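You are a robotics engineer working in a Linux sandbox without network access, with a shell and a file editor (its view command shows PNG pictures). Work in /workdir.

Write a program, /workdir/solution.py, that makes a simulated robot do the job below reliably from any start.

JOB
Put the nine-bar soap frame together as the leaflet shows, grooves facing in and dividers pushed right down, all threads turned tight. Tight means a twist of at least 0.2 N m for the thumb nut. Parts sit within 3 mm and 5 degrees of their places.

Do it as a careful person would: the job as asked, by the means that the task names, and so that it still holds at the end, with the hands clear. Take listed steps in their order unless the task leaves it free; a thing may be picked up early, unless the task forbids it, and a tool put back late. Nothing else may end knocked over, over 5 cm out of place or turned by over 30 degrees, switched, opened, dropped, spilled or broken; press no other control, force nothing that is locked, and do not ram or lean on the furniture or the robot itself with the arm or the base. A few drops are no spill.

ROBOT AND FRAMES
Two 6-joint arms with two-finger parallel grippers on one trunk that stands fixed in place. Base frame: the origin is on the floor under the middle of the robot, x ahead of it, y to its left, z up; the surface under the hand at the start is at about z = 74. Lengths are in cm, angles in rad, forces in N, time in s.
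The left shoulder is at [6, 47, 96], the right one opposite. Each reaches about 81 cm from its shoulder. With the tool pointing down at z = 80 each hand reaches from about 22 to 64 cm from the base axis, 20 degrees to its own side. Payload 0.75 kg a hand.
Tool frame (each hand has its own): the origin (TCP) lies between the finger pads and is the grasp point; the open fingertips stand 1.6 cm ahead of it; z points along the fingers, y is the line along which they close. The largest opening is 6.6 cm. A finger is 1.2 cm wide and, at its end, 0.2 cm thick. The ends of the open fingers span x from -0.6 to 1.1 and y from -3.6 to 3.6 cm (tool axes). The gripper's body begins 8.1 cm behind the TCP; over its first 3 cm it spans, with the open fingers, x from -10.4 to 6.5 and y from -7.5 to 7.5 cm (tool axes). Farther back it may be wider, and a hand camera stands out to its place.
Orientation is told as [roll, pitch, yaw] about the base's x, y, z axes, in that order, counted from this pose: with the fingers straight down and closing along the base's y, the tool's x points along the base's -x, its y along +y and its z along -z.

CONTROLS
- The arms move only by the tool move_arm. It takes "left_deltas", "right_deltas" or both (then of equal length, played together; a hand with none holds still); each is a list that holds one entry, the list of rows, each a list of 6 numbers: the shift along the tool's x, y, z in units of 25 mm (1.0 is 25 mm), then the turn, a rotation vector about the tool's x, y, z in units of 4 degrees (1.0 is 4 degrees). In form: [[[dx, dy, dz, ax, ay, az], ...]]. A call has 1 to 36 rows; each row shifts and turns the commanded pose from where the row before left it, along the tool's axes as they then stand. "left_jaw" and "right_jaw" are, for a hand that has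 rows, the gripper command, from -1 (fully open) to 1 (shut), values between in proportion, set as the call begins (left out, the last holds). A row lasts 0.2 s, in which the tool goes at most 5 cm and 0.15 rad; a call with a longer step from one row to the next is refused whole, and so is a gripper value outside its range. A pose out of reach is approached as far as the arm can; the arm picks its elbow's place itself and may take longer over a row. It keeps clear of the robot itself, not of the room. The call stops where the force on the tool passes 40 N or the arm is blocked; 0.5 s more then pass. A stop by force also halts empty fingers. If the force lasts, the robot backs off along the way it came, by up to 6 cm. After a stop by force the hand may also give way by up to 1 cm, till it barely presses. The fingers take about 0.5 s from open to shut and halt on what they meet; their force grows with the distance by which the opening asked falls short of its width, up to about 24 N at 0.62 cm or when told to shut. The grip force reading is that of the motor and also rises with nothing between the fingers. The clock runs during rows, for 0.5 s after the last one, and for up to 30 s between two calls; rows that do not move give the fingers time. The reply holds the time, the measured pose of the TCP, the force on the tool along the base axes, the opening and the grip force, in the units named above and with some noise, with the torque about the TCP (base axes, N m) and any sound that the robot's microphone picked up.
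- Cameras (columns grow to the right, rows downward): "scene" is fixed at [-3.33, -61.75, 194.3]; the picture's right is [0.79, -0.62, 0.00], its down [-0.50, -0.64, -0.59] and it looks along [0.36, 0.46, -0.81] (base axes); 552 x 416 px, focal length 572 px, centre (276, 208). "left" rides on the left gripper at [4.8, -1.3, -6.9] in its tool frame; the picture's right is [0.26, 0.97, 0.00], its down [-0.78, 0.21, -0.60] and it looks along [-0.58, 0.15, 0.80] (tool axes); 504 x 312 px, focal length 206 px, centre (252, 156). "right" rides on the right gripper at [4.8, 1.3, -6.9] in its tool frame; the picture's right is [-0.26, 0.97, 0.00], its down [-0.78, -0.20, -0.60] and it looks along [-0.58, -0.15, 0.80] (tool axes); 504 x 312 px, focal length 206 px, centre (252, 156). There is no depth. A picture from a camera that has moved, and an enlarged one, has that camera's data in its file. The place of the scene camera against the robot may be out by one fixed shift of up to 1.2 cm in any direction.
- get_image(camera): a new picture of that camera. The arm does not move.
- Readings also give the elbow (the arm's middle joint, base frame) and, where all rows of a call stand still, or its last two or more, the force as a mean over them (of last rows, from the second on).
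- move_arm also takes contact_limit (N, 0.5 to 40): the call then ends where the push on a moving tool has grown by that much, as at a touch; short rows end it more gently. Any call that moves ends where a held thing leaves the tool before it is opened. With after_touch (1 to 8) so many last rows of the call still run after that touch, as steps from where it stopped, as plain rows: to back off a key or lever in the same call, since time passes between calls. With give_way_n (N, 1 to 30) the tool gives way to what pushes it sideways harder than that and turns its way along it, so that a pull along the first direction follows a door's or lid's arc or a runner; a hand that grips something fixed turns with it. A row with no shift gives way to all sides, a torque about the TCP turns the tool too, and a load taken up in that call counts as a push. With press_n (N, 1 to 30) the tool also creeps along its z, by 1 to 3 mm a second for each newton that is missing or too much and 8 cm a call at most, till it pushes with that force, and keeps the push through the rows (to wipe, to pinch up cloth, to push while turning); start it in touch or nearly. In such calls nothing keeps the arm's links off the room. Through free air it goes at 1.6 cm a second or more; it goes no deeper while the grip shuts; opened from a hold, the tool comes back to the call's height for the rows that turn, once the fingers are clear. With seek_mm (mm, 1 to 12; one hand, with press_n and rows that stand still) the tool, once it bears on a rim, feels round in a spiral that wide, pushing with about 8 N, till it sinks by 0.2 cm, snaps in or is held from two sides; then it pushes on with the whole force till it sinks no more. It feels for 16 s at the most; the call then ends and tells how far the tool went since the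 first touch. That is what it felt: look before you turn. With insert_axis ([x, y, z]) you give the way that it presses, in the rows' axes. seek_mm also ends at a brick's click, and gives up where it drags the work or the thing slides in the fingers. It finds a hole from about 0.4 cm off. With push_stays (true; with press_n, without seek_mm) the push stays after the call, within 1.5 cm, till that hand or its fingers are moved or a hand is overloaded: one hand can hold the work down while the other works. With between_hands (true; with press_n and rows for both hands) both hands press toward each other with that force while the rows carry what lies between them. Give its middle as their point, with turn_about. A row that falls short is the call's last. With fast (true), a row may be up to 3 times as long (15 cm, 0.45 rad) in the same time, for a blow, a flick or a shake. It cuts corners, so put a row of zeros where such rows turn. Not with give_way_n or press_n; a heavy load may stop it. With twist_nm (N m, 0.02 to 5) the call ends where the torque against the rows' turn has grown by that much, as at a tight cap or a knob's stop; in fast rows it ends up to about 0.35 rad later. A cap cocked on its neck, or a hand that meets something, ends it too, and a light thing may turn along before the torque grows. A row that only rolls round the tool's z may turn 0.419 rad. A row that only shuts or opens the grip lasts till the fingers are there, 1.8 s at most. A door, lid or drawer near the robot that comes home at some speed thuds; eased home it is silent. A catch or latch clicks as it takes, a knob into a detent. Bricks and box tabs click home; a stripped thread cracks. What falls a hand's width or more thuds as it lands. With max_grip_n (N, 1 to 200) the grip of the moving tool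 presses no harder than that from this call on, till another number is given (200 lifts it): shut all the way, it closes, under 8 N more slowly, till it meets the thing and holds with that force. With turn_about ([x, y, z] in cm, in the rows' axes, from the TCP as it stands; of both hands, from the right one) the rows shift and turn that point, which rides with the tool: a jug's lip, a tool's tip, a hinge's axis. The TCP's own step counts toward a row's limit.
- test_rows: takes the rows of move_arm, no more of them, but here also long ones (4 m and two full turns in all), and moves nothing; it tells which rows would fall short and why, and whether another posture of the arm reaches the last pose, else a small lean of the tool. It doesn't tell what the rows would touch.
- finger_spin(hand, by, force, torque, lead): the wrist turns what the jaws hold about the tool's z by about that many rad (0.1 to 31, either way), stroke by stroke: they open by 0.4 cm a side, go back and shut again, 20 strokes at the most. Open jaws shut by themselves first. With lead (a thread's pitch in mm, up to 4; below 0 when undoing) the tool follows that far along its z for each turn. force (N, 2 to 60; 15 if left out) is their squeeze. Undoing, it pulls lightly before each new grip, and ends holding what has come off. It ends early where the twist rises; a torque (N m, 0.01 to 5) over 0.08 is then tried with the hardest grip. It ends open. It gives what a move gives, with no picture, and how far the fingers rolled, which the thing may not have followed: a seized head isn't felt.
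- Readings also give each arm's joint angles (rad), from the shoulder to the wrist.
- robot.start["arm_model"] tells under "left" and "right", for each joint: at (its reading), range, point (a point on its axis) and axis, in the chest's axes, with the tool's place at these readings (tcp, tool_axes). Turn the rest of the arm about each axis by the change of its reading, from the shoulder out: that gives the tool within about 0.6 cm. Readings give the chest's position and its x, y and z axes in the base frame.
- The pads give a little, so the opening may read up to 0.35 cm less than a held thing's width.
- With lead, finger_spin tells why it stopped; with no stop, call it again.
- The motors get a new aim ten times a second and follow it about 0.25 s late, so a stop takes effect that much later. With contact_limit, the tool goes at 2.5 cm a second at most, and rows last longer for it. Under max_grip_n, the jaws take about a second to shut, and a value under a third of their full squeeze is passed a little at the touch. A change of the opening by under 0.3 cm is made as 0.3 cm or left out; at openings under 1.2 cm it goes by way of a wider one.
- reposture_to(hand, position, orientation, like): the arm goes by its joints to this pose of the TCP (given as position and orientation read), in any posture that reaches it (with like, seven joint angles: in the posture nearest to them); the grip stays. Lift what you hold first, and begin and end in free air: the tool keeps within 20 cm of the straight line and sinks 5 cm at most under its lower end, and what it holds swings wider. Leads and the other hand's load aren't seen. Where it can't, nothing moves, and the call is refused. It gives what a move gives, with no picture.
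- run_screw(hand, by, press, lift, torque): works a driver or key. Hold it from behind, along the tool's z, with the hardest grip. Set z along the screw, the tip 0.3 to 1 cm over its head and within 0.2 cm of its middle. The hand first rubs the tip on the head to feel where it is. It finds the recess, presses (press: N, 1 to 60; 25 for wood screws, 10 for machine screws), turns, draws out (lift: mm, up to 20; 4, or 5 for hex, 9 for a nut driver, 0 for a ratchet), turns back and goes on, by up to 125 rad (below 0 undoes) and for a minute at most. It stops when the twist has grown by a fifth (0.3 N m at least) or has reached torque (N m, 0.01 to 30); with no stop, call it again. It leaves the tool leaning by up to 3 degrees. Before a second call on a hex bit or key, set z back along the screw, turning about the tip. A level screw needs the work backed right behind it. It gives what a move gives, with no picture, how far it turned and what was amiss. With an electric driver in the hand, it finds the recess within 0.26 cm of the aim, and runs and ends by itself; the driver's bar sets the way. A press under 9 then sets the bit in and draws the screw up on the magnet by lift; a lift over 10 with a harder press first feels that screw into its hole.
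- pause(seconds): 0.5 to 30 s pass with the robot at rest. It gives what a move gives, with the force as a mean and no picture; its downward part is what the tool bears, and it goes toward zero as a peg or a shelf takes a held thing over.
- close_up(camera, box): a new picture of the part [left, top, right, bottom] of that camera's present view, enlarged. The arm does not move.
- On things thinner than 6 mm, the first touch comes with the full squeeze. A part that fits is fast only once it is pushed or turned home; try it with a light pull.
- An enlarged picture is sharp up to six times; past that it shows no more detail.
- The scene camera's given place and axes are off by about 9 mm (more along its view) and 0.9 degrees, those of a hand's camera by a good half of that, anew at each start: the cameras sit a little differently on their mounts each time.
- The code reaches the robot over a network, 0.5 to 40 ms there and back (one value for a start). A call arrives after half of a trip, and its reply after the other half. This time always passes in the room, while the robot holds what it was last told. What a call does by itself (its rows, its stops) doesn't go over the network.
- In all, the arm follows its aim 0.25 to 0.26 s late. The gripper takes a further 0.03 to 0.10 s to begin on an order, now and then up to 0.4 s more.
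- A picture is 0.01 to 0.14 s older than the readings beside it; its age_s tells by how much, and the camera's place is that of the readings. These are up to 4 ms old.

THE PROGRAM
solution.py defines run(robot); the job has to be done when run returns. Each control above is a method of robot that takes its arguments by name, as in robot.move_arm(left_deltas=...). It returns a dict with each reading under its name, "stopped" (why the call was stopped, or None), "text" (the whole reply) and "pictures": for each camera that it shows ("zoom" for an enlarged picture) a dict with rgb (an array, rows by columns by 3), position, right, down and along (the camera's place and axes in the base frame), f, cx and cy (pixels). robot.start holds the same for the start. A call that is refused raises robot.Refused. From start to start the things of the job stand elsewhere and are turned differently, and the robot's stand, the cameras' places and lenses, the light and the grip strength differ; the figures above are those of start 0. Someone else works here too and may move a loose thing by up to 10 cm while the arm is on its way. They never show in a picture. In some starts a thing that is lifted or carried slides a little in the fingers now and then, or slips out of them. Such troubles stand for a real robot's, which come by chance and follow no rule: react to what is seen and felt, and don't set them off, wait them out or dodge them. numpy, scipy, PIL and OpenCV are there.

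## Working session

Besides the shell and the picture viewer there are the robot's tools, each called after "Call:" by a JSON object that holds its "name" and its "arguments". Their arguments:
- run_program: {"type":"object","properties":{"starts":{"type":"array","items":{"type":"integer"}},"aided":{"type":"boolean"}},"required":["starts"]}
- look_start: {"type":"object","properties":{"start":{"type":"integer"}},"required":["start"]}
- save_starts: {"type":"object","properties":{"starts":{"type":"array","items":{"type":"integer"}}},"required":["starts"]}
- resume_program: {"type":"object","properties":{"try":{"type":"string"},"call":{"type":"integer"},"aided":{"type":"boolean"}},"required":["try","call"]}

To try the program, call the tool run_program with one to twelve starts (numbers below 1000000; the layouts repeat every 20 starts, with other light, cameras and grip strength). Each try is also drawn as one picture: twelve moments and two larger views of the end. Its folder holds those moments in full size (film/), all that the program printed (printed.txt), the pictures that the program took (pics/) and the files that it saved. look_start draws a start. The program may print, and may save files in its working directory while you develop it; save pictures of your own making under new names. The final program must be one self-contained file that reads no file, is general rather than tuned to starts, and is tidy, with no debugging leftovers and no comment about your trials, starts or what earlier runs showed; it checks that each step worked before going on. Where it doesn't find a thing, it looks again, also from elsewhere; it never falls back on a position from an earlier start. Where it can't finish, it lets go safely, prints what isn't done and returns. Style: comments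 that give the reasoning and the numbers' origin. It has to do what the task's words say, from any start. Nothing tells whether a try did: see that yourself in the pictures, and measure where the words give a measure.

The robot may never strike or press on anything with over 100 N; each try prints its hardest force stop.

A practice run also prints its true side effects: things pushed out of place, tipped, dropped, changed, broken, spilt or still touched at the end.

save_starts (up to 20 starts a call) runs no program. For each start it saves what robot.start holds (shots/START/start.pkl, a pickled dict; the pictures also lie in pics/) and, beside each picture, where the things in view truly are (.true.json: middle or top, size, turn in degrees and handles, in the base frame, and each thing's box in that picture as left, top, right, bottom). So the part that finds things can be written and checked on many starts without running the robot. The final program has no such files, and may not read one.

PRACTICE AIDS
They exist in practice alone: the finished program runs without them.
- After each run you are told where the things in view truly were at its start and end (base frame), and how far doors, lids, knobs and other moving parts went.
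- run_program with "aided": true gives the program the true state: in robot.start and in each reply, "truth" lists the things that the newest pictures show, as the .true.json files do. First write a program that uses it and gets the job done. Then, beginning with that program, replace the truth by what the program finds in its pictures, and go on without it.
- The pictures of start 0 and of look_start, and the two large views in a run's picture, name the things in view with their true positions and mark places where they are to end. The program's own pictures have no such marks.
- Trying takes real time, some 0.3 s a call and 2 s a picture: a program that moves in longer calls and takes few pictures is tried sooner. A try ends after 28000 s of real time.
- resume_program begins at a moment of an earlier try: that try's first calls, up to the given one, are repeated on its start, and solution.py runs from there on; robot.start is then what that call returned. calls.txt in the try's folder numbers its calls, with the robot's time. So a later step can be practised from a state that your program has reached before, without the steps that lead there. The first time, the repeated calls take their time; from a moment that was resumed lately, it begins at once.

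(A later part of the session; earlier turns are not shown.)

```bash
cd /workdir && cat src/g_grasp.py src/h_hands.py
```

```text
# ---------------------------------------------------------------------------------------------
# Grips, and the places where the parts belong
# ---------------------------------------------------------------------------------------------

TIP = 1.55          # the fingertips, where the V-shaped fingers bear, lie this far ahead of the TCP
TIP_X = 0.35        # and the middle of their edge this far toward the camera

# Seats in the base's frame. Each wall's grooves (its +y) face the middle.
SEATS = {
    'side': [flat(0, -STUD_Y, PLATE_TOP), flat(0, STUD_Y, PLATE_TOP, np.pi)],
    'end': [flat(END_X, 0, PLATE_TOP, np.pi / 2), flat(-END_X, 0, PLATE_TOP, -np.pi / 2)],
    'long divider': [flat(0, y, FLOOR_TOP) for y in span(LONG_Y)],
    'cross divider': [flat(x, 0, FLOOR_TOP, np.pi / 2) for x in span(CROSS_X)],
    'bar': [flat(0, y, POST_TOP) for y in span(STUD_Y)],
    'nut': [flat(x, y, BAR_TOP) for x in span(STUD_X) for y in span(STUD_Y)]}
# How far over its seat a part's foot meets the posts, grooves or studs that guide it.
ENTRY = {'side': 4.6, 'end': 4.6, 'long divider': 4.2, 'cross divider': 4.2, 'bar': 2.6, 'nut': 1.4}
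# Where a part can stand on the frame, as it is by then, to be passed from one arm to the other.
RELAYS = {
    'side': [flat(0, y, FLOOR_TOP, yaw) for y in (0, 3, -3) for yaw in (0, np.pi)],
    'end': [flat(0, y, FLOOR_TOP, yaw * DEG) for yaw in (0, 40, 140, 180, 220, 320) for y in ((0,) if yaw % 180 else (0, 3, -3))],
    'bar': [flat(0, y, POST_TOP) for y in (0, 3, -3)],
    'nut': [flat(x, y, BAR_TOP) for x in (0, 4, -4, 7, -7) for y in span(STUD_Y)]}


def alike(kind, T):
    """The poses in which a part looks and works the same as in this one, without turning it over."""
    count = {'side': 1, 'end': 1, 'nut': 12}.get(kind, 2)
    return [T @ flat(0, 0, 0, 2 * np.pi * k / count) for k in range(count)]


class Grip:
    """A way to hold a part: the hand's pose in the part's frame, the width held, and how awkward it is."""

    def __init__(self, tip, toward, closing, lean, width, cost):
        axes = np.array([np.cross(closing, toward), closing, toward]).T @ turn(Y * lean)
        # Leaning lowers one corner of the fingertips' edge, which is 1.2 cm wide.
        self.T = pose(tip - 0.6 * abs(np.sin(lean)) * toward - axes @ (TIP_X, 0, TIP), axes)
        self.toward, self.width, self.cost = toward, width, cost + (lean / (15 * DEG)) ** 2
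        self.opening = min(width + 1.4, WIDEST)

    def as_measured(self, T):
        grip = copy.copy(self)
        grip.T = T
        return grip

    def bodies(self, by, width):
        """Hand and fingers in the part's frame, so many cm short of the grip and open to a width."""
        T = self.backed(by)
        return [Body('hand', T), Body('finger+', T @ pose(width / 2 * Y)), Body('finger-', T @ pose(-width / 2 * Y))]

    def backed(self, by):
        """The hand's pose so many cm short of the grip."""
        return shifted(self.T, -by * self.toward)


def make_grips(kind):
    length, thick, tall = SHAPES[kind].size
    leans = np.array([0, 8, -8, 16, -16, 23, -23, 30, -30]) * DEG
    grips = []
    if kind == 'nut':
        for angle, lean in itertools.product(np.arange(15, 360, 30) * DEG, np.r_[leans, np.array([40, -40, 50, -50]) * DEG]):
            grips.append(Grip(0.55 * Z, -Z, turn(Z * angle) @ Y, lean, 2.6, 0))
    elif kind == 'base':
        for sx, sy, flip, lean in itertools.product((1, -1), (1, -1), (1, -1), leans):
            grips += [Grip(np.array([11.8 * sx, 7.83 * sy, 4.5]), -Z, flip * Y, lean, 3.04, 0),
                      Grip(np.array([11.8 * sx, 7.1 * sy, 4.5]), -Z, flip * X, lean, 1.41, 0)]
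        grips = [grip for grip in grips if gap(grip.bodies(0.0, grip.width + 0.8), [Body('base')]) > 0.25]
    else:
        offsets = [s for s in np.arange(-9, 10) if abs(s) < length / 2 - 1.8]
        for s, lean, flip in itertools.product(offsets, leans, (1, -1)):
            # Far from the middle, the part's weight turns it between the fingertips.
            cost = (s / 3.0) ** 2
            grips.append(Grip(np.array([s, 0, 0.25 if kind == 'bar' else tall - 1.9]), -Z, flip * Y, lean, thick, cost))
            if kind == 'bar':
                # Where a bar leans on something, the lower finger has less room over the table.
                grips.append(Grip(np.array([s, 0, 0.68]), -Z, flip * Y, lean, thick, cost + 2.0))
                # And the hand may have no room to lean all the way with it.
                for R in [turn(X * roll * DEG) for roll in (13, -13) if abs(s) <= 5 and abs(lean) < 0.3]:
                    grips.append(Grip(np.array([s, 0, 0.5]), R @ -Z, R @ Y * flip, lean, thick + 0.1, cost + 3.0))
            # A part that lies on its side is taken edge to edge. It turns more easily there, being thin.
            for side in (1, -1) if abs(s) <= 4 else ():
                depth = thick / 2 - min(0.2 + 0.1 * thick, 0.6 * thick)
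                grips.append(Grip(np.array([s, side * depth, tall / 2]), side * Y, flip * Z, lean, tall, 3 * cost))
    return sorted(grips, key=lambda grip: grip.cost)


GRIPS = {kind: make_grips(kind) for kind in (*SEATS, 'base')}
# Poses in the air, between the arms, at which a part that lay on its side can change hands.
MEETINGS = {kind: [flat(x, y, TABLE_Z + 22, yaw) @ rolled(kind, roll) for x, y, yaw, roll in itertools.product(
    (30, 36), (0, 8, -8), np.arange(0, 360, 30) * DEG, (45 * DEG, -45 * DEG))] for kind in SEATS}


# ---------------------------------------------------------------------------------------------
# Handling: choosing grips, taking parts, passing them on, setting them down
# ---------------------------------------------------------------------------------------------

NUDGED = doubt((0.12, 0.12, 0.02), (0.2, 0.1, 0.5))     # a thing at rest may have been brushed against
SHOVED = doubt((0.8, 0.8, 0.05), (3.0, 0.3, 4.0))        # or pushed; a plate may lean over in its slot
LEVEL = np.array([1, 1, 0, 0, 0, 1])
IN_HAND = doubt((0.04, 0.02, 0.04), (1.5, 1.0, 0.5))    # about the fingertips; a plate rocks between them
SLID = doubt((0.5, 0.05, 0.5), (4.0, 8.0, 2.0))
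DOUBTFUL = 0.62     # with less support than this, a wider search is worth trying

Plan = collections.namedtuple('Plan', 'cost part arm grip start goal', defaults=[None] * 5)
NO_PLAN = Plan(np.inf)


def fingertips(arm):
    return arm.hand.T @ pose((TIP_X, 0, TIP))


def level_frame(body):
    return flat(*body.middle, yaw_of(body.T))


def strain(arm, T):
    """How badly a hand pose suits the arm: 0 well within reach, infinite out of it. What went wrong before counts too."""
    q = arm.joints_for(T)
    if arm.margin(q) < 0.06:
        return np.inf
    failed = sum(np.exp(-np.sum((step_between(T, U) / doubt(3.0, 15.0)) ** 2)) for U in arm.failures)
    return (max(0.95 - q[2], 0) / 0.2) ** 2 + 0.03 * q[5] ** 2 + 3.0 * failed


class Hands(Finder):
    def holder(self, part):
        return next((arm for arm in self.arms if arm.held is part), None)

    def slack_of(self, body):
        """How little and how much a body may have moved unnoticed, and in which frame that is told."""
        if self.holder(body):
            return IN_HAND, SLID, fingertips(self.holder(body))
        return (0.3 * NUDGED * LEVEL, SHOVED * LEVEL, body.T) if body is self.base else (NUDGED, SHOVED, level_frame(body))

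    def judge(self, views, body, first=1.0):
        """Finds a body that may have moved a little or, failing that, more. Gives its support, or None if it isn't seen.

        The base is checked in the same way each time, since all the work is aimed by it.
        """
        base, before = self.base, self.belief.saved()

        def attempt(slacks):
            self.belief.restore(before)
            for thing, slack in slacks.items():
                self.belief.loosen(thing, slack, frame=self.slack_of(thing)[2])
            return self.fit(views, list(slacks)), slacks, self.belief.saved()

        def worth(seen):
            return sum(own.share + own.weakest for own in seen.values())

        seen, slacks, state = attempt({thing: first * self.slack_of(thing)[0] for thing in (base, body)})
        for thing in list(slacks):
            if thing in seen and seen[thing].worth < DOUBTFUL + 0.1 and (thing is body or seen[thing].count > 60):
                wider = attempt(slacks | {thing: self.slack_of(thing)[1]})
                if wider[0].keys() == seen.keys() and worth(wider[0]) > worth(seen) + 0.15:
                    self.note('wider', thing, np.array(seen[thing]), np.array(wider[0][thing]))
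                    seen, slacks, state = wider
        self.belief.restore(state if body not in seen or seen[body].fits else before)
        self.note('judged', {thing: np.array(own) for thing, own in seen.items()})
        if body is not base and base in seen and seen[base].count > 150 and seen[base].share < 0.4:
            raise Lost(base)
        return seen[body] if body in seen and seen[body].fits else None

    def shown(self, camera, points):
        """Those of the points that are in a camera's view and not behind an arm."""
        lens = self.lenses[camera]
        pixels = lens.project(points)
        depth = apply(inverse(camera.T), points)[:, 2]
        arms = [body for arm in self.arms for body in (arm.fingers if arm.camera is camera else arm.bodies)]
        return points[lens.inside(pixels) & (depth > 2.0) & (lens.cast(pixels, arms)[0] > depth - 0.3)]

    def pictures_of(self, body):
        """A close picture of a body and what lies round and under it, from every camera that sees it."""
        own, views = body.shape.points, []
        points = apply(body.T, np.vstack([own, own + np.sign(own - body.shape.middle) * (1.5, 1.0, 0) - 3.0 * Z]))
        for camera in self.cameras:
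            shown = self.shown(camera, points)
            views += filter(None, [self.picture(camera, shown)] if len(shown) > 0.05 * len(points) else [])
        for view in views:
            view.stance = self.stance()
        return views

    def measure(self, body, first=1.0):
        return self.judge(self.pictures_of(body), body, first)

    def find_in_hand(self, arm):
        """Tries every way in which a part can have turned or slid between the fingertips, against all cameras."""
        part, pivot = arm.held, Body('carrier', pose((TIP_X, 0, TIP)), arm.hand)
        around = pivot.at + (part.shape.size[0] / 2 + 2) * np.r_[np.eye(3), -np.eye(3)]
        views = [self.picture(camera) for camera in (arm.camera, self.other(arm).camera)] + [self.picture(self.scene_camera, around)]
        views = list(filter(None, views))
        part.hand_to(pivot)
        steps, trials = grid((2.0, 0.4), 0, (1.6, 0.4), 0, (7.5 * DEG, 1.5 * DEG), 0), []
        for angle in np.arange(-60, 61, 15) * DEG:
            pivot.local = pose((TIP_X, 0, TIP), turn(Y * angle))
            merits = self.merits(views, [part], pivot, steps, 0.25)
            trials.append((merits.max(), pivot.local @ step_pose(steps[merits.argmax()])))
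        self.note('in hand', np.array([trial[0] for trial in trials]))
        merit, found = max(trials, key=lambda trial: trial[0])
        pivot.local = found if merit > 0.3 else pose((TIP_X, 0, TIP))
        part.hand_to(arm.hand)
        slides = grid((part.shape.size[0] / 2, 0.25), 0, 0, 0, 0, 0)
        merits = self.merits(views, [part], part, slides, 0.25)
        if merits.max() > max(merit, 0.3) + 0.05:
            part.local = part.local @ step_pose(slides[merits.argmax()])
        self.belief.reset(part, 0.5 * SLID, fingertips(arm))

    def measure_held(self, arm, first=1.0):
        part = arm.held
        self.check_hold(arm)
        seen = self.measure(part, first)
        if not seen or seen.worth < DOUBTFUL:
            before = self.belief.saved()
            self.find_in_hand(arm)
            again = self.measure(part, 0.0)
            if not seen and not again:
                raise Lost(part)
            if not again or seen and again.worth < seen.worth + 0.05:
                self.belief.restore(before)
        arm.grip = arm.grip.as_measured(inverse(part.local))

    def room(self, arm, part, T, grip):
        """How much room the hand has when it comes to this grip on a part that is at T, or leaves it."""
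        others = [body for body in self.obstacles if body is not part and body not in self.other(arm).bodies]
        return min(arm.gap_at(arm.joints_for(T @ U), others, grip.opening, loaded=False) for U in (grip.T, grip.backed(2.5)))

    def grips_at(self, arm, part, T):
        """The cost of each of a part's grips that the arm can reach, and lift, with the part at T."""
        costs = {}
        for grip in [arm.grip] if arm.held is part else GRIPS[part.kind]:
            U = T @ grip.T
            cost = strain(arm, U) if U[2, 2] < -0.5 else np.inf
            if cost < np.inf:
                cost += 0.3 * strain(arm, shifted(U, 5 * Z))
            if cost < np.inf:
                costs[grip] = cost
        return costs

    def cheapest(self, starts, goals, arms):
        """The best plan to bring one of some (part, pose) starts to one of the goals, with one grip."""
        plans, sample_part = [], starts[0][0]
        for arm in [arm for arm in arms if self.holder(sample_part) in (None, arm)]:
            ends = [(U, self.grips_at(arm, sample_part, U)) for goal in goals for U in alike(sample_part.kind, goal)]
            for part, T in starts if any(costs for _, costs in ends) else ():
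                for grip, cost in ({arm.grip: 0.0} if arm.held is part else self.grips_at(arm, part, T)).items():
                    plans += [Plan(grip.cost + cost + costs[grip], part, arm, grip, T, U) for U, costs in ends if grip in costs]
        rooms = {}

        def room(plan, T):
            if (plan.arm, plan.grip, id(T)) not in rooms:
                rooms[plan.arm, plan.grip, id(T)] = self.room(plan.arm, plan.part, T, plan.grip)
            return rooms[plan.arm, plan.grip, id(T)]

        # Where nothing else will do, a fingertip may come to rest on what lies next to the part.
        for least, extra in ((0.1, 0.0), (-0.15, 5.0)):
            for plan in sorted(plans, key=cost_of):
                if (plan.arm.held is plan.part or room(plan, plan.start) > least) and room(plan, plan.goal) > 0.1:
                    return plan._replace(cost=plan.cost + extra)
        return NO_PLAN

    def meeting(self, part, goals):
        """A plan to lift a lying part and one to take it over in the air, with a grip that suits one of the goals."""
        options = []
        for giver in [arm for arm in self.arms if self.holder(part) in (None, arm)]:
            taker = self.other(giver)
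            lifts = {giver.grip: 0.0} if giver.held is part else self.grips_at(giver, part, part.T)
            lifts = list(itertools.islice((grip for grip in sorted(lifts, key=lambda grip: grip.cost + lifts[grip])
                                           if giver.held is part or self.room(giver, part, part.T, grip) > -0.1), 16))
            onward = {}
            for U in [U for goal in goals for U in alike(part.kind, goal)] if lifts else ():
                for grip, cost in self.grips_at(taker, part, U).items():
                    onward[grip] = min(cost + grip.cost, onward.get(grip, np.inf))
            for T in MEETINGS[part.kind] if onward else ():
                gives = [(grip.cost + strain(giver, T @ grip.T), grip) for grip in lifts if (T @ grip.T)[2, 2] < -0.3]
                takes = self.grips_at(taker, part, T) if min(gives, key=cost_of, default=NO_PLAN)[0] < np.inf else {}
                options += [(first + takes[grip] + onward[grip], giver, lift, grip, T)
                            for first, lift in gives if first < np.inf for grip in takes if grip in onward]
        apart = {}
        for cost, giver, lift, grip, T in sorted(options, key=cost_of):
            taker, stages = self.other(giver), ((0.0, grip.opening), (3.0, WIDEST))
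            if (lift, grip) not in apart:
                apart[lift, grip] = all(gap(lift.bodies(0.0, lift.opening), grip.bodies(*stage)) > 0.8 for stage in stages)
            with posed([(giver, giver.joints_for(T @ lift.T), lift.opening)] if apart[lift, grip] else []):
                if apart[lift, grip] and all(taker.gap_at(taker.joints_for(T @ grip.backed(by)), giver.bodies, opening) > 0.7
                                             for by, opening in stages):
                    return Plan(cost, part, giver, lift, part.T, T), grip
        return NO_PLAN, None

    def faces_right_way(self, part, view):
        """Whether a wall's grooves are on the side where its model has them; if not, the model is turned round."""
        T, scores = part.T, []
        other = T @ pose(part.shape.middle, turn(np.pi * (Z if abs(T[2, 2]) > 0.7 else X))) @ pose(-part.shape.middle)
        for U in (other, T):
            part.put(U)
            hits, count = self.tally([view], [part])
            scores.append(hits[0] - 0.5 * count[0])
        self.note('grooves', scores)
        if scores[0] > scores[1] + 3:
            part.put(other)
            self.belief.reset(part, NUDGED, level_frame(part))
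        return scores[0] <= scores[1] + 3

    def reach_for(self, arm, part, grip):
        """Brings the open fingers round a part, looking at it twice on the way."""
        planned, arm.goal = self.room(arm, part, part.T, grip), part.T @ grip.T
        self.travel(arm, arm.within_reach(part.T @ grip.backed(6.5)), {arm: WIDEST})
        for height in (3.2, 3.0):
            if not self.judge([self.picture(arm.camera)], part) and not self.measure(part):
                raise Lost(part)
            if self.room(arm, part, part.T, grip) < min(planned, 0.15) - 0.1 or arm.margin(arm.joints_for(part.T @ grip.T)) < 0.02:
                raise Trouble(f'the {part.kind} lies otherwise than it seemed from afar')
            if height > 3.0 and part.kind in WALLS and not self.holder(part):
                if not self.faces_right_way(part, self.picture(arm.camera)):
                    raise Trouble(f'the {part.kind} has its grooves on the other side')
            self.line(arm, part.T @ grip.backed(height), widths={arm: WIDEST if height > 3.0 else grip.opening})
        self.settle(arm, part.T @ grip.backed(3.0), 0.2)
        self.line(arm, part.T @ grip.T, 1.0)
        self.settle(arm, part.T @ grip.T)
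        if grip.width > 10 * part.shape.size[1]:
            # A divider that lies flat is only 3 mm high: the fingertips have to rest on the table.
            self.line(arm, part.T @ grip.backed(-0.5), 0.5)

    def shut_on(self, arm, part, grip):
        self.jaws(arm, 0.0)
        self.note('shut', part.kind, arm.width, show(inverse(part.T @ grip.T) @ arm.hand.T))
        if not -0.35 < arm.width - grip.width < 0.3 or arm.width < 0.1:
            raise Trouble(f'the fingers shut to {arm.width:.1f} cm on the {part.kind}, which is {grip.width:.1f} cm thick')

    def take_hold(self, arm, part, grip):
        """From now on the part rides with the hand. The fingers have centred it and turned it square to them."""
        miss = step_between(part.T @ grip.T @ pose((TIP_X, 0, TIP)), fingertips(arm)) * (1, 0, 1, 0, 1, 0)
        part.parent, arm.held, arm.grip, arm.hold = arm.hand, part, grip, arm.width
        part.local = inverse(grip.T @ pose((TIP_X, 0, TIP)) @ step_pose(miss) @ pose((-TIP_X, 0, -TIP)))
        self.belief.reset(part, doubt((0.1, 0.04, 0.1), (2.0, 1.5, 1.0)), fingertips(arm))

    def pick(self, plan):
        arm, part = plan.arm, plan.part
        if arm.held is not part:
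            self.reach_for(arm, part, plan.grip)
            self.shut_on(arm, part, plan.grip)
            height = 6.0 if self.over_base(part.middle) else 3.5
            self.take_hold(arm, part, plan.grip)
            self.line(arm, arm.within_reach(shifted(arm.hand.T, height * Z)), 1.0)
        self.check_hold(arm)

    def has_slipped(self, arm):
        """Fingers that have lost their part shut further. A nut that turns from its corners to its flats takes 0.2 cm."""
        return arm.held and arm.width < max(arm.hold - 0.5, 0.08)

    def check_hold(self, arm):
        if self.has_slipped(arm):
            raise Lost(arm.held)

    def back_off(self, arm, opening, way=Z):
        """Opens the fingers a little, draws the hand clear and opens them fully."""
        self.jaws(arm, opening)
        self.line(arm, arm.within_reach(shifted(arm.hand.T, 3.0 * way)), 1.0)
        self.line(arm, arm.within_reach(shifted(arm.hand.T, 4.0 * way)), widths={arm: WIDEST})

    def let_go(self, arm, parent):
        part, arm.held = arm.held, None
        part.hand_to(parent)
        self.back_off(arm, arm.grip.opening)

    def hand_over(self, plan, goals):
        """Carries the held part to the meeting place, sees how it hangs by then, and has the other hand take it."""
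        giver, taker, part = plan.arm, self.other(plan.arm), plan.part
        self.travel(giver, plan.goal @ inverse(part.local))
        self.stand_by(taker, part.corners, [giver.hand.T])
        self.measure_held(giver)
        plan, grip = self.meeting(part, goals)
        if plan is NO_PLAN:
            raise Trouble(f'the {part.kind} hangs so that the other hand cannot take it')
        self.note('handover', giver.name, round(plan.cost, 1), show(plan.grip.T), show(grip.T), show(plan.goal))
        self.travel(giver, plan.goal @ inverse(part.local))
        self.reach_for(taker, part, grip)
        self.check_hold(giver)
        self.shut_on(taker, part, grip)
        away = -part.T[:3, :3] @ giver.grip.toward
        self.take_hold(taker, part, grip)
        giver.held = None
        self.back_off(giver, giver.grip.opening, away)
        self.park(giver)
        self.check_hold(taker)

    def stand_by(self, arm, points, working):
        """Places an arm's camera where it sees these points past the other arm, which is to work at the given poses."""
        other, target = self.other(arm), points.mean(0)
        ghosts = []
        for T in [*working, other.within_reach(shifted(working[-1], 7.0 * Z))]:
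            with posed([(other, other.joints_for(T), WIDEST)]):
                ghosts += [Body(body.kind, body.T) for body in other.bodies]
        lens = copy.copy(self.lenses[arm.camera])

        def worth(T):
            lens.camera = Body('camera', T @ arm.camera.local)
            depth = apply(inverse(lens.camera.T), points)[:, 2]
            pixels = lens.project(points)
            own = [Body(finger.kind, T @ finger.local) for finger in arm.fingers]
            shown = lens.cast(pixels, ghosts[:len(other.bodies)] + own)[0] > depth
            return np.mean(shown & lens.inside(pixels)) - depth.mean() / 100

        straight = np.arctan2(*(target - arm.mount.at)[1::-1])
        options = [(worth(arm.hand.T) + 0.12, None)] if arm.gap_at(arm.q, ghosts, table=False) > 2.0 else []
        for off, (distance, dip) in itertools.product((0, 0.5, -0.5, 1.0, -1.0), ((22, 42), (30, 40), (40, 38))):
            T = self.vantage(arm, target, distance, [sight(straight + off, dip * DEG)], ghosts)
            if T is not None:
                options.append((worth(T), T))
        for score, T in sorted(options, key=lambda option: -option[0]):
            path = T is not None and self.clear_way(arm, T, CLEARANCES[:1])
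            self.note('stand by', arm.name, round(score, 2), T is None or bool(path))
            if path:
                self.follow({arm: path}, {arm: WIDEST})
            if path or T is None:
                return
        self.park(arm)

    def carried_to(self, arm, T):
        """The hand's pose that brings the held part's foot to T. How a plate rocks between the fingers is left alone."""
        local = arm.held.local
        closing = local[1, :3] * np.sign(local[1, 1])
        rocked = np.arctan2(closing[2], closing[1]) * (arm.held.kind in PLATES and abs(closing[1]) > 0.9)
        return T @ inverse(local @ pose(rotation=turn(X * rocked)))

    def put_down(self, arm, T, parent):
        """Stands the held part on a level spot."""
        part, arm.goal = arm.held, self.carried_to(arm, T)
        self.travel(arm, arm.within_reach(self.carried_to(arm, shifted(T, 3.0 * Z))))
        self.stand_by(self.other(arm), apply(T, part.shape.corners), [arm.hand.T, self.carried_to(arm, T)])
        self.measure_held(arm)
        self.line(arm, self.carried_to(arm, shifted(T, 0.8 * Z)), 1.0)
        self.settle(arm, self.carried_to(arm, shifted(T, 0.8 * Z)), 0.15)
        self.line(arm, self.carried_to(arm, shifted(T, -0.25 * Z)), 0.5)
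        self.check_hold(arm)
        self.let_go(arm, parent)
        part.put(T)
        self.belief.reset(part, doubt((0.25, 0.25, 0.03), (0.5, 0.3, 2.0)), level_frame(part))
        if not self.measure(part):
            raise Lost(part)
        self.note('put down', part.kind, part.middle, truth_near(self, part))
```

```bash
cd /workdir && cat src/f_find.py
```

```text
# ---------------------------------------------------------------------------------------------
# Finding things: their colour tells where to try, their edges decide
# ---------------------------------------------------------------------------------------------

STOCK = {'base': 1, 'long rack': 1, 'short rack': 1, 'side': 2, 'end': 2, 'long divider': 2, 'cross divider': 2,
         'bar': 2, 'nut': 4}
FIXTURES = ('base', 'short rack', 'long rack')
WALLS = ('side', 'end')
PLATES = (*WALLS, 'long divider', 'cross divider')
# The racks' slots, across the rack, with what they are made for.
SLOTS = {'long rack': (('long divider', -2.0), ('long divider', 1.6), ('side', 5.6), ('side', 10.0)),
         'short rack': (('cross divider', -2.0), ('cross divider', 1.6), ('end', 5.6), ('end', 10.0))}
HALF_TURN = flat(0, 0, 0, np.pi)
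ARMS_REACH = np.array([(15.0, -75.0), (80.0, 75.0)])    # the part of the table worth searching
SURE = 0.7      # a rack that is fitted rightly has about 0.8 of its marks on an edge; one slot off, up to 0.55
CELL = 0.4      # a fallen part is looked for in a grid this fine, up to 13 cm over the table
# Half turns that leave a part's outline as it is, but not its grooves, slots and chamfers.
FLIPS = dict.fromkeys((*PLATES, 'bar'), (0 * X, X)) | dict.fromkeys(WALLS, (0 * X, X, Y, Z))
KIT_RADIUS = 35.0       # parts lie within 25 cm of the middle of a rack or the base, and may be shifted by 10


def rolled(kind, roll):
    """The pose of a thing that is rolled about its length and has its middle at the origin."""
    return pose(rotation=turn(X * roll)) @ pose(-SHAPES[kind].middle)


def middle_height(kind, roll):
    return -apply(rolled(kind, roll), SHAPES[kind].points)[:, 2].min()


class Finder(Cell):
    def __init__(self, robot):
        super().__init__(robot)
        self.front = None
        self.heading = {}       # which way the part of each kind that was lost last pointed

    def all_of(self, *kinds):
        return [body for body in self.things if body.kind in kinds]

    @property
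    def base(self):
        return self.all_of('base')[0]

    def over_base(self, points):
        return np.all(np.abs(apply(inverse(self.base.T), points)[..., :2]) < self.base.shape.high[:2], axis=-1)

    def add(self, body, doubts, frame=None):
        self.things.append(body)
        self.belief.reset(body, doubts, frame)

    def drop(self, body):
        for thing in self.things:
            if thing.parent is body:
                thing.hand_to(body.parent)
        self.heading[body.kind] = body.T[:3, 0]
        self.things.remove(body)
        self.belief.forget(body)

    def chart(self, view):
        """For every second pixel: where it meets the known scene, what that is, and its look against the table's."""
        pixels = np.stack(np.meshgrid(*(np.arange(4.0, n - 4, 2) for n in view.size)), -1)
        depth, tint, _ = view.cast(pixels.reshape(-1, 2), self.scene)
        points = apply(view.camera.T, view.rays(pixels) * depth.reshape(*pixels.shape[:2], 1))
        tint = tint.reshape(pixels.shape[:2])
        looks = sample(view.looks(1.5), pixels)
        searched = np.all((points[..., :2] > ARMS_REACH[0]) & (points[..., :2] < ARMS_REACH[1]), axis=-1) & (tint < FINGER)
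        woody = searched & (norm((looks - LOOKS[TABLE]) / LOOK_SPREAD, axis=-1) < 2.2)
        if woody.sum() > 200:
            looks += LOOKS[TABLE] - np.median(looks[woody], axis=0)
        return points, np.where(searched, tint, HIDDEN), looks

    def colour_of(self, view, kind):
        """The chart's points, which of them have the colour of a kind of thing, and which have it unexplained."""
        points, tint, looks = self.chart(view)
        own = SHAPES[kind].solids[0].tint
        misfit = [np.min([norm((looks - LOOKS[t] - shade * UPRIGHT_SHADE) / LOOK_SPREAD, axis=-1)
                          for shade in (0, 0.5, 1)], axis=0) for t in range(BLACK + 1)]
        coloured = (misfit[own] < 3.0) & (misfit[own] < np.minimum(misfit[TABLE], misfit[RACK]))
        if own == BLACK:
            coloured = looks[..., 0] < LOOKS[BLACK, 0] + 0.25
        return points, coloured, coloured & (tint != HIDDEN) & (misfit[own] < np.choose(np.minimum(tint, BLACK), misfit))

    def near_kit(self, points):
        if self.missing(*FIXTURES):
            return np.full(points.shape[:-1], True)
        return np.min([norm(points - body.at, axis=-1) for body in self.all_of(*FIXTURES)], axis=0) < KIT_RADIUS

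    def spots(self, view, kind, height, level=None):
        """Where the middle of a thing could be, going by pixels of its colour that nothing known explains."""
        points, coloured, mask = self.colour_of(view, kind)
        # A patch much broader than the thing is something else, such as the floor.
        eye = view.camera.at
        broad = 0.5 * view.f * norm(SHAPES[kind].size[1:]) / norm(points - eye, axis=-1)
        inward = cv2.distanceTransform(coloured.astype(np.uint8), cv2.DIST_L2, 3)
        apart = cv2.distanceTransform((inward < broad).astype(np.uint8), cv2.DIST_L2, 3)
        mask &= apart > 1.5 * broad
        if kind == 'base':
            mask &= inward > 0.05 * broad
        points = points[mask & self.near_kit(points)]
        rise = height + (0 if level is None else level - points[:, 2:])
        return points + (eye - points) * rise / (eye[2] - points[:, 2:])

    def guesses(self, view, spots, members, period):
        """The best few (score, pose) of a group of things, tried at each spot in every direction."""
        carrier = Body('carrier')
        bodies = [Body(kind, T, carrier) for kind, T in members]
        length = max(body.shape.size[0] for body in bodies)
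        found = []
        cells = np.floor(spots / (*[min(2 * length, 12.0)] * 2, 1.5))
        for cell in np.unique(cells, axis=0):
            near = spots[(cells == cell).all(1)]
            if len(near) < 4:
                continue
            middle = np.median(near, axis=0)
            pixel = norm(middle - view.camera.at) / view.f
            pitch = max(1.5 * pixel, length / 40)
            near = near[np.unique(np.round(near[:, :2] / pitch), axis=0, return_index=True)[1]]
            turns = np.arange(-15 * DEG, 15 * DEG, 2 * pitch / length)
            for yaw in np.arange(0, period - 0.01, 30 * DEG):
                carrier.local = flat(*middle, yaw)
                steps = np.zeros((len(near), len(turns), 6))
                steps[..., :3], steps[..., 5] = apply(inverse(carrier.T), near)[:, None], turns
                steps = steps.reshape(-1, 6)
                merits, count = step_merits(view, bodies, self.scene + bodies, carrier, steps, pitch / pixel)
                # Few marks fit anywhere by chance, so each score is thinned by some that count as misses.
                found += distinct([(merits[k] / (count + 8), carrier.local @ step_pose(steps[k]))
                                   for k in np.argsort(-merits)[:40]], 0.3, length)[:2]
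        return found

    def marks_of(self, views, bodies):
        """The bodies' marks in each picture, checked against it as they stand."""
        marked = []
        for view in in_turn(views):
            marks = Marks(view, bodies, self.scene)
            if marks.count:
                marks.search(3 * marks.errors() + 2)
                marks.hit, marks.pull = marks.hits(), marks.pulls()
            marked.append(marks)
        return marked

    def tally(self, views, bodies):
        """For each picture, how many marks of the bodies fit and how many there are."""
        return tally_of(self.marks_of(views, bodies))

    def merits(self, views, bodies, mover, steps, blur):
        """For each step of a mover that carries the bodies, how well they fit the pictures, blurred by so many cm."""
        merits, count = np.zeros(len(steps)), 15
        for view in views:
            with posed(view.stance):
                pixels = np.clip(blur * view.f / norm(mover.at - view.camera.at), 1.5, 8.0)
                own, n = step_merits(view, bodies, self.scene + [b for b in bodies if b not in self.things], mover, steps, pixels)
            merits, count = merits + own, count + n
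        return merits / count

    def fit_all(self, views, subjects=()):
        for view in views:
            self.fit([view], subjects)

    def take_in(self, views, bodies, least=0.6, fewest=50):
        """Fits bodies to pictures one by one, and keeps only what fits well: the cameras may still be degrees off.

        A picture that doesn't fit is tried again when others have narrowed things down. Gives how many did fit.
        """
        waiting = list(views)
        for _ in range(2):
            count = len(waiting)
            for view in list(waiting):
                before = self.belief.saved()
                own = support(self.belief.update([view], bodies, self.scene), bodies)
                if self.verbose and fewest: print('      ', self.cameras[view.camera], np.array(own))
                if own.count >= fewest and own.share > least and own.weakest > least - 0.2:
                    waiting.remove(view)
                else:
                    self.belief.restore(before)
            if len(waiting) == count:
                break
        return len(views) - len(waiting)

    def try_out(self, views, group, doubts, frame=None):
        """Fits new bodies to the pictures and takes them out again. Gives their share of fitting marks, and the state."""
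        before = self.belief.saved()
        for body, own in zip(group, doubts):
            self.add(body, own, frame)
        taken = self.take_in(views, group) if group[0].kind in FIXTURES else self.take_in(views, group, 0.4, 0)
        marked = self.marks_of(views, group)
        hits, count = tally_of(marked)
        share = min(hits.sum() / (count.sum() + 10), 2 * support([marks for marks in marked if marks.count], group).weakest)
        others = [body for body in self.things if body not in group]
        # A real thing shows in two pictures, and rests on something without sinking into it.
        if min(taken, np.sum((hits > 0.5 * count) & (hits >= 6))) < min(len(views), 2) or abs(gap(group, others, True, 1.0)) > 0.5:
            share = 0.0
        if self.verbose: print('   ', group[0].kind, hits, count, round(share, 2), group[0].middle, group[0].T[:3, 2], yaw_of(group[0].T) / DEG)
        state = self.belief.saved()
        for body in group[::-1]:
            self.things.remove(body)
            self.belief.forget(body)
        self.belief.restore(before)
        return share, group, state

    def adopt(self, group, state):
        for body in group:
            self.add(body, doubt(1, 1))
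        self.belief.restore(state)

    def find_fixture(self, views, kind):
        """Looks for the base, or for a rack with the plates in it; the cameras may still be degrees off."""
        plates = [(plate, flat(0, y, RACK_BOARD) @ HALF_TURN) for plate, y in SLOTS.get(kind, ())]
        key, centre = (plates[0][0], apply(plates[0][1], SHAPES[plates[0][0]].middle)) if plates else (kind, 1.9 * Z)
        members = [(name, pose(-centre) @ T) for name, T in [(kind, np.eye(4))] + plates]
        doubts = [doubt((2.5, 2.5, 0.01), (0.02, 0.02, 5.0))] + [doubt((0.15, 0.05, 0.02), (1.0, 0.05, 0.3))] * len(plates)
        best = (FITTING, [], None)
        for view in views:
            with posed(view.stance):
                spots = self.spots(view, key, centre[2], TABLE_Z)
                guesses = self.guesses(view, spots, members, 2 * np.pi if plates else np.pi)
            for _, T in distinct(guesses, 0.3, 0)[:2]:
                fixture = Body(kind, T @ members[0][1])
                group = [fixture] + [Body(name, U, fixture) for name, U in plates]
                if best[0] < SURE:
                    best = max(best, self.try_out(self.best_views(views, fixture, view), group, doubts), key=cost_of)
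            if best[0] > SURE:
                break
        if best[1]:
            self.adopt(*best[1:])

    def refind(self, views, fixture):
        """Looks for the base or a rack, with all that sits in it, as far round its last place as it may have been pushed."""
        group, start, before = self.with_load(fixture), fixture.T, self.belief.saved()
        steps = grid((11.0, 0.6), (11.0, 0.6), 0, 0, 0, (36 * DEG, 3 * DEG))
        merits = self.merits(views, group, fixture, steps, 0.35)
        trials = [(FITTING, before)]
        for _, T in distinct([(merits[k], start @ step_pose(steps[k])) for k in np.argsort(-merits)[:300]], 0, 0)[:4]:
            self.belief.restore(before)
            fixture.put(T)
            self.belief.reset(fixture, doubt((0.7, 0.7, 0.01), (0.02, 0.02, 3.0)))
            self.fit_all(views, [fixture])
            hits, count = self.tally(views, group)
            trials.append((hits.sum() / (count.sum() + 10), self.belief.saved()))
        self.note('refind', fixture.kind, [round(trial[0], 2) for trial in trials])
        self.belief.restore(max(trials, key=lambda trial: trial[0])[1])

    def best_views(self, views, body, first=None):
        """The few pictures that show most of a body."""
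        self.things.append(body)
        count = self.tally(views, [body])[1] + [1000 * (view is first) for view in views]
        self.things.remove(body)
        return [views[k] for k in np.argsort(-count)[:4] if count[k] >= 6]

    def how_it_lies(self, views, kind, middle):
        """Tries the ways that a part can lie about a level frame at its middle; the plainest that fits well is taken."""
        if kind == 'nut':
            ways = [(yaw, roll) for roll, count in ((180, 1), (40, 4), (90, 4)) for yaw in np.arange(count) * 90]
        else:
            ways = [(0, roll) for roll in ((30, -30, 90, 60, -60) if kind == 'bar' else (90, -90, 45, -45, 180))]
        trials = []
        for yaw, roll in [(0, 0), (0, 0)] + ways:
            tilts = (12 if kind == 'bar' else 20, 20 if kind == 'nut' else 4) if trials else (1.0, 0.3)
            body = Body(kind, middle @ flat(0, 0, 0, yaw * DEG) @ rolled(kind, roll * DEG))
            share, *found = self.try_out(views, [body], [doubt(0.7, (*tilts, 3))], body.T @ pose(body.shape.middle, turn(-X * roll * DEG)))
            trials.append((share - 0.07 * bool(trials), *found))
            if share > 0.78:
                break
        return max(trials, key=lambda trial: trial[0])

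    def polish(self, views, body, carrier):
        """Slides a guess along its length and along the first picture's line of sight, to where all pictures agree."""
        length = body.shape.size[0]
        with posed(views[0].stance):
            ray = unit(apply(inverse(carrier.T), views[0].camera.at))
        for slide in (0.45 * length, 0.08 * length):
            steps = grid((slide, 0.5), (0.3, 0.3), (1.2, 0.4), 0, 0, (0.5 / length, 0.5 / length))
            steps[:, :3] = steps[:, :3] * (1, 1, 0) + steps[:, 2:3] * ray
            merits = self.merits(views, [body], carrier, steps, 0.25)
            carrier.local = carrier.local @ step_pose(steps[merits.argmax()])
        return merits.max()

    def find_parts(self, views, kind):
        """Looks for the missing parts of one kind, however they lie. Each has to fit in two pictures or more."""
        guesses, polished = [], []
        length = SHAPES[kind].size[0]
        built = any(wall.parent is self.base for wall in self.all_of(*WALLS))
        for view, roll in itertools.product(views, (0, 90 * DEG) if kind in PLATES else (0,)):
            with posed(view.stance):
                spots = self.spots(view, kind, middle_height(kind, roll))
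                if built:
                    # What lies on top of the frame is seen against its floor, 4 cm farther down.
                    on_top = self.spots(view, kind, middle_height(kind, roll), TABLE_Z + POST_TOP)
                    spots = np.vstack([spots, on_top[self.over_base(on_top)]])
                found = self.guesses(view, spots, [(kind, rolled(kind, roll))], 0.1 if kind == 'nut' else np.pi)
            guesses += [(score, T, view, roll) for score, T in found]
        for _, T, view, roll in distinct(guesses, 0.3, length)[:12]:
            carrier = Body('carrier', T)
            body = Body(kind, rolled(kind, roll), carrier)
            showing = self.best_views(views, body, view)
            if len(showing) > 1:
                polished.append((self.polish(showing, body, carrier), carrier.T, showing))
        doubtful = []
        for score, T, showing in distinct(polished, 0.33, length)[:STOCK[kind] + 3]:
            if self.verbose: print('  guess', kind, round(score, 2), T[:3, 3])
            if self.missing(kind) and gap([Body(kind, T @ rolled(kind, 0))], self.all_of(kind), enough=0.0) > -0.3:
                share, group, state = self.how_it_lies(showing, kind, T if T[:3, 0] @ self.heading.get(kind, 0 * X) >= 0 else T @ HALF_TURN)
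                if share > 0.78:
                    self.adopt(group, state)
                else:
                    doubtful.append((share, group[0], showing))
        if self.missing(kind) and kind in FLIPS:
            doubtful += self.find_fallen(views, kind)
        # Those that fit less well count only when nothing better turns up.
        for share, body, showing in sorted(doubtful, key=lambda entry: -entry[0]):
            if share > 0.5 and self.missing(kind) and gap([body], self.all_of(kind), enough=0.0) > -0.3:
                self.add(body, doubt(0.2, (4.0, 2.0, 1.0)))
                self.fit_all(showing)

    def hull(self, views, kind, low):
        """For a block of cells over the table, -1 to 1: how well the pictures agree that a part of this kind is there."""
        block = ((np.r_[ARMS_REACH[1], TABLE_Z + 13.0] - low) / CELL).astype(int)
        cells = (low + CELL * np.moveaxis(np.indices(block), 0, -1).reshape(-1, 3)).astype(np.float32)
        near = np.flatnonzero(self.near_kit(cells))
        cells, votes, count = cells[near], 0.0, 1.0
        for view in in_turn(views):
            points, coloured, unexplained = self.colour_of(view, kind)
            # The chart has every second pixel, from the fifth on.
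            pixels = np.round(view.project(cells) / 2 - 2).astype(int)
            shown = np.all((pixels >= 0) & (pixels < coloured.shape[::-1]), axis=1)
            x, y = (pixels * shown[:, None]).T
            shown &= norm(cells - view.camera.at, axis=1) < norm(points - view.camera.at, axis=-1)[y, x] + CELL
            vote = cv2.dilate(np.where(unexplained, 1.0, np.where(coloured, 0.3, -1.0)), np.ones((2, 2)))
            votes, count = votes + shown * vote[y, x], count + shown
        hull = np.full(block, -1.0)
        hull.flat[near] = np.where(count > 2, votes / count, np.minimum(votes / count, 0))
        return hull

    def poses_in_hull(self, views, kind):
        """The few poses of a part's middle, at any slant, in which it best fills the hull of its colour."""
        shape, rng, low = SHAPES[kind], np.random.default_rng(0), np.r_[ARMS_REACH[0], TABLE_Z + 0.15]
        hull = np.pad(self.hull(views, kind, low), 1, constant_values=-1)
        points = grid((0.47, 0.094), (0.3, 0.6), (0.42, 0.28), 0, 0, 0)[:, :3] * shape.size

        def fill(middles, axes):
            cells = (middles[:, None] + points @ axes.as_matrix().transpose(0, 2, 1) - low) / CELL + 1
            return map_coordinates(hull, np.moveaxis(cells, -1, 0), order=1, mode='nearest').mean(1)

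        likely = np.argwhere(hull > 0.6 * max(hull.max(), 0.1))
        if not len(likely):
            return []
        # Many poses at random; then the better ones are shaken, less and less, and keep what fills the hull better.
        middles = low + CELL * (rng.choice(likely, 60000) - 1)
        axes = Rotation.from_euler('ZYX', np.c_[rng.uniform(0, np.pi, (60000, 2)), rng.normal(0, 0.25, 60000)][:, (0, 2, 1)])
        for count, shake in zip((1500, 500, 200, 100, 50, 50), 1.2 * 0.65 ** np.arange(6)):
            scores = fill(middles, axes)
            best = np.argsort(-scores)[:count]
            middles, axes, scores = middles[best], axes[best], scores[best]
            for _ in range(12):
                steps = shake * rng.normal(size=(count, 6)) * (1.5, 0.5, 0.5, 0.4, 1.2 / shape.size[0], 1.2 / shape.size[0])
                moved, turned = middles + axes.apply(steps[:, :3]), axes * Rotation.from_rotvec(steps[:, 3:])
                better = (new := fill(moved, turned)) > scores
                middles[better], axes[better], scores[better] = moved[better], turned[better], new[better]
        found = [(score, pose(middle, R)) for score, middle, R in zip(scores, middles, axes.as_matrix())]
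        return [T for _, T in distinct(found, 0.1, 0)[:3]]

    def find_fallen(self, views, kind):
        """Trials of a plate or a bar that lies at any slant, as (share, body, pictures that show it)."""
        trials, high = [], SHAPES[kind].size[2] / 2 + 0.3
        steps = grid((1.5, 0.5), (0.9, 0.3), (high, high / 5), (10 * DEG, 10 * DEG), (2 * DEG, 2 * DEG), (2 * DEG, 2 * DEG))
        for T in self.poses_in_hull(views, kind):
            if self.verbose: print('  hull', kind, show(T))
            # The hull tells well where the part's length runs, but only roughly how it is rolled about that.
            rolls = []
            for roll in np.arange(6) * 30 * DEG:
                carrier = Body('carrier', T @ pose(rotation=turn(X * roll)))
                body = Body(kind, rolled(kind, 0), carrier)
                showing = self.best_views(views, body)
                merits = self.merits(showing, [body], carrier, steps, 0.25)
                rolls.append((merits.max(), carrier.T @ step_pose(steps[merits.argmax()]), showing))
            if self.verbose: print('  rolls', np.array([r[0] for r in rolls]))
            _, T, showing = max(rolls, key=cost_of)
            for doubts in (doubt((0.5, 0.3, 0.3), (10, 2, 2)), doubt(0.15, (3, 0.5, 0.5))):
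                flipped = []
                for flip in FLIPS[kind]:
                    body = Body(kind, T @ pose(rotation=turn(np.pi * flip)) @ rolled(kind, 0))
                    share = self.try_out(showing, [body], [doubts], T)[0]
                    # A wall's top and foot differ only by chamfers; but a fall seldom swaps its ends or stands it on its head.
                    likely = self.heading.get(kind, 0 * X) @ body.T[:3, 0] * (kind in WALLS) + body.T[2, 2]
                    flipped.append((share + 0.03 * likely, share, body))
                _, share, body = max(flipped, key=cost_of)
                T = body.T @ pose(body.shape.middle)
            trials.append((share, body, showing))
        return trials

    def find_front(self, views):
        """The x of the table's front edge before the base: the line with wood behind it and dark before it."""
        base, = self.all_of('base')
        xs, slants, ys = np.arange(12.0, base.at[0] - 8, 0.25), np.arange(-8, 9) * DEG, np.arange(-30.0, 31)
        x, slant, y = np.meshgrid(xs, slants, ys, indexing='ij')
        line = np.stack([x + slant * y, y + base.at[1], TABLE_Z + 0 * x], -1).reshape(-1, len(ys), 3)
        votes = np.zeros(len(line))
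        for view in views:
            with posed(view.stance):
                pixels = [view.project(line + X * side) for side in (0.6, -0.6)]
            behind, before = (look_of(sample(view.rgb, own)) for own in pixels)
            woody = norm(((behind - LOOKS[TABLE]) / LOOK_SPREAD), axis=-1) < 3
            votes += np.sum(np.clip(behind[..., 0] - before[..., 0], 0, 0.5) * woody * view.inside(pixels[0]) * view.inside(pixels[1]), axis=1)
        self.front = x.reshape(len(line), -1)[votes.argmax(), 0]
        if self.verbose: print('front', self.front, votes.max(), slant.reshape(len(line), -1)[votes.argmax(), 0] / DEG)

    def missing(self, *kinds):
        return [kind for kind in kinds or STOCK if len(self.all_of(kind)) < STOCK[kind]]

    def take_stock(self, views):
        """Finds what is missing in these pictures."""
        for kind in self.missing(*FIXTURES):
            self.find_fixture(views, kind)
            if self.things:
                # These pictures have partly been used already, and must not count twice.
                self.distrust(0.2)
                self.take_in(views, self.things)
        for kind in self.missing(*PLATES, 'bar', 'nut'):
            self.find_parts(views, kind)


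def tally_of(marked):
    return np.reshape([(marks.hit.sum() if marks.count else 0, marks.count) for marks in marked], (-1, 2)).T


def distinct(guesses, least, length):
    """The (score, pose, ...) entries over a score, best first, without those that lie on a better one."""
    kept, extent = [], np.array([max(length / 3, 1.5), 1.5, 3.0])
    for guess in sorted(guesses, key=lambda guess: -guess[0]):
        if guess[0] > least and all(norm((guess[1][:3, 3] - other[1][:3, 3]) @ other[1][:3, :3] / extent) > 1 for other in kept):
            kept.append(guess)
    return kept
```

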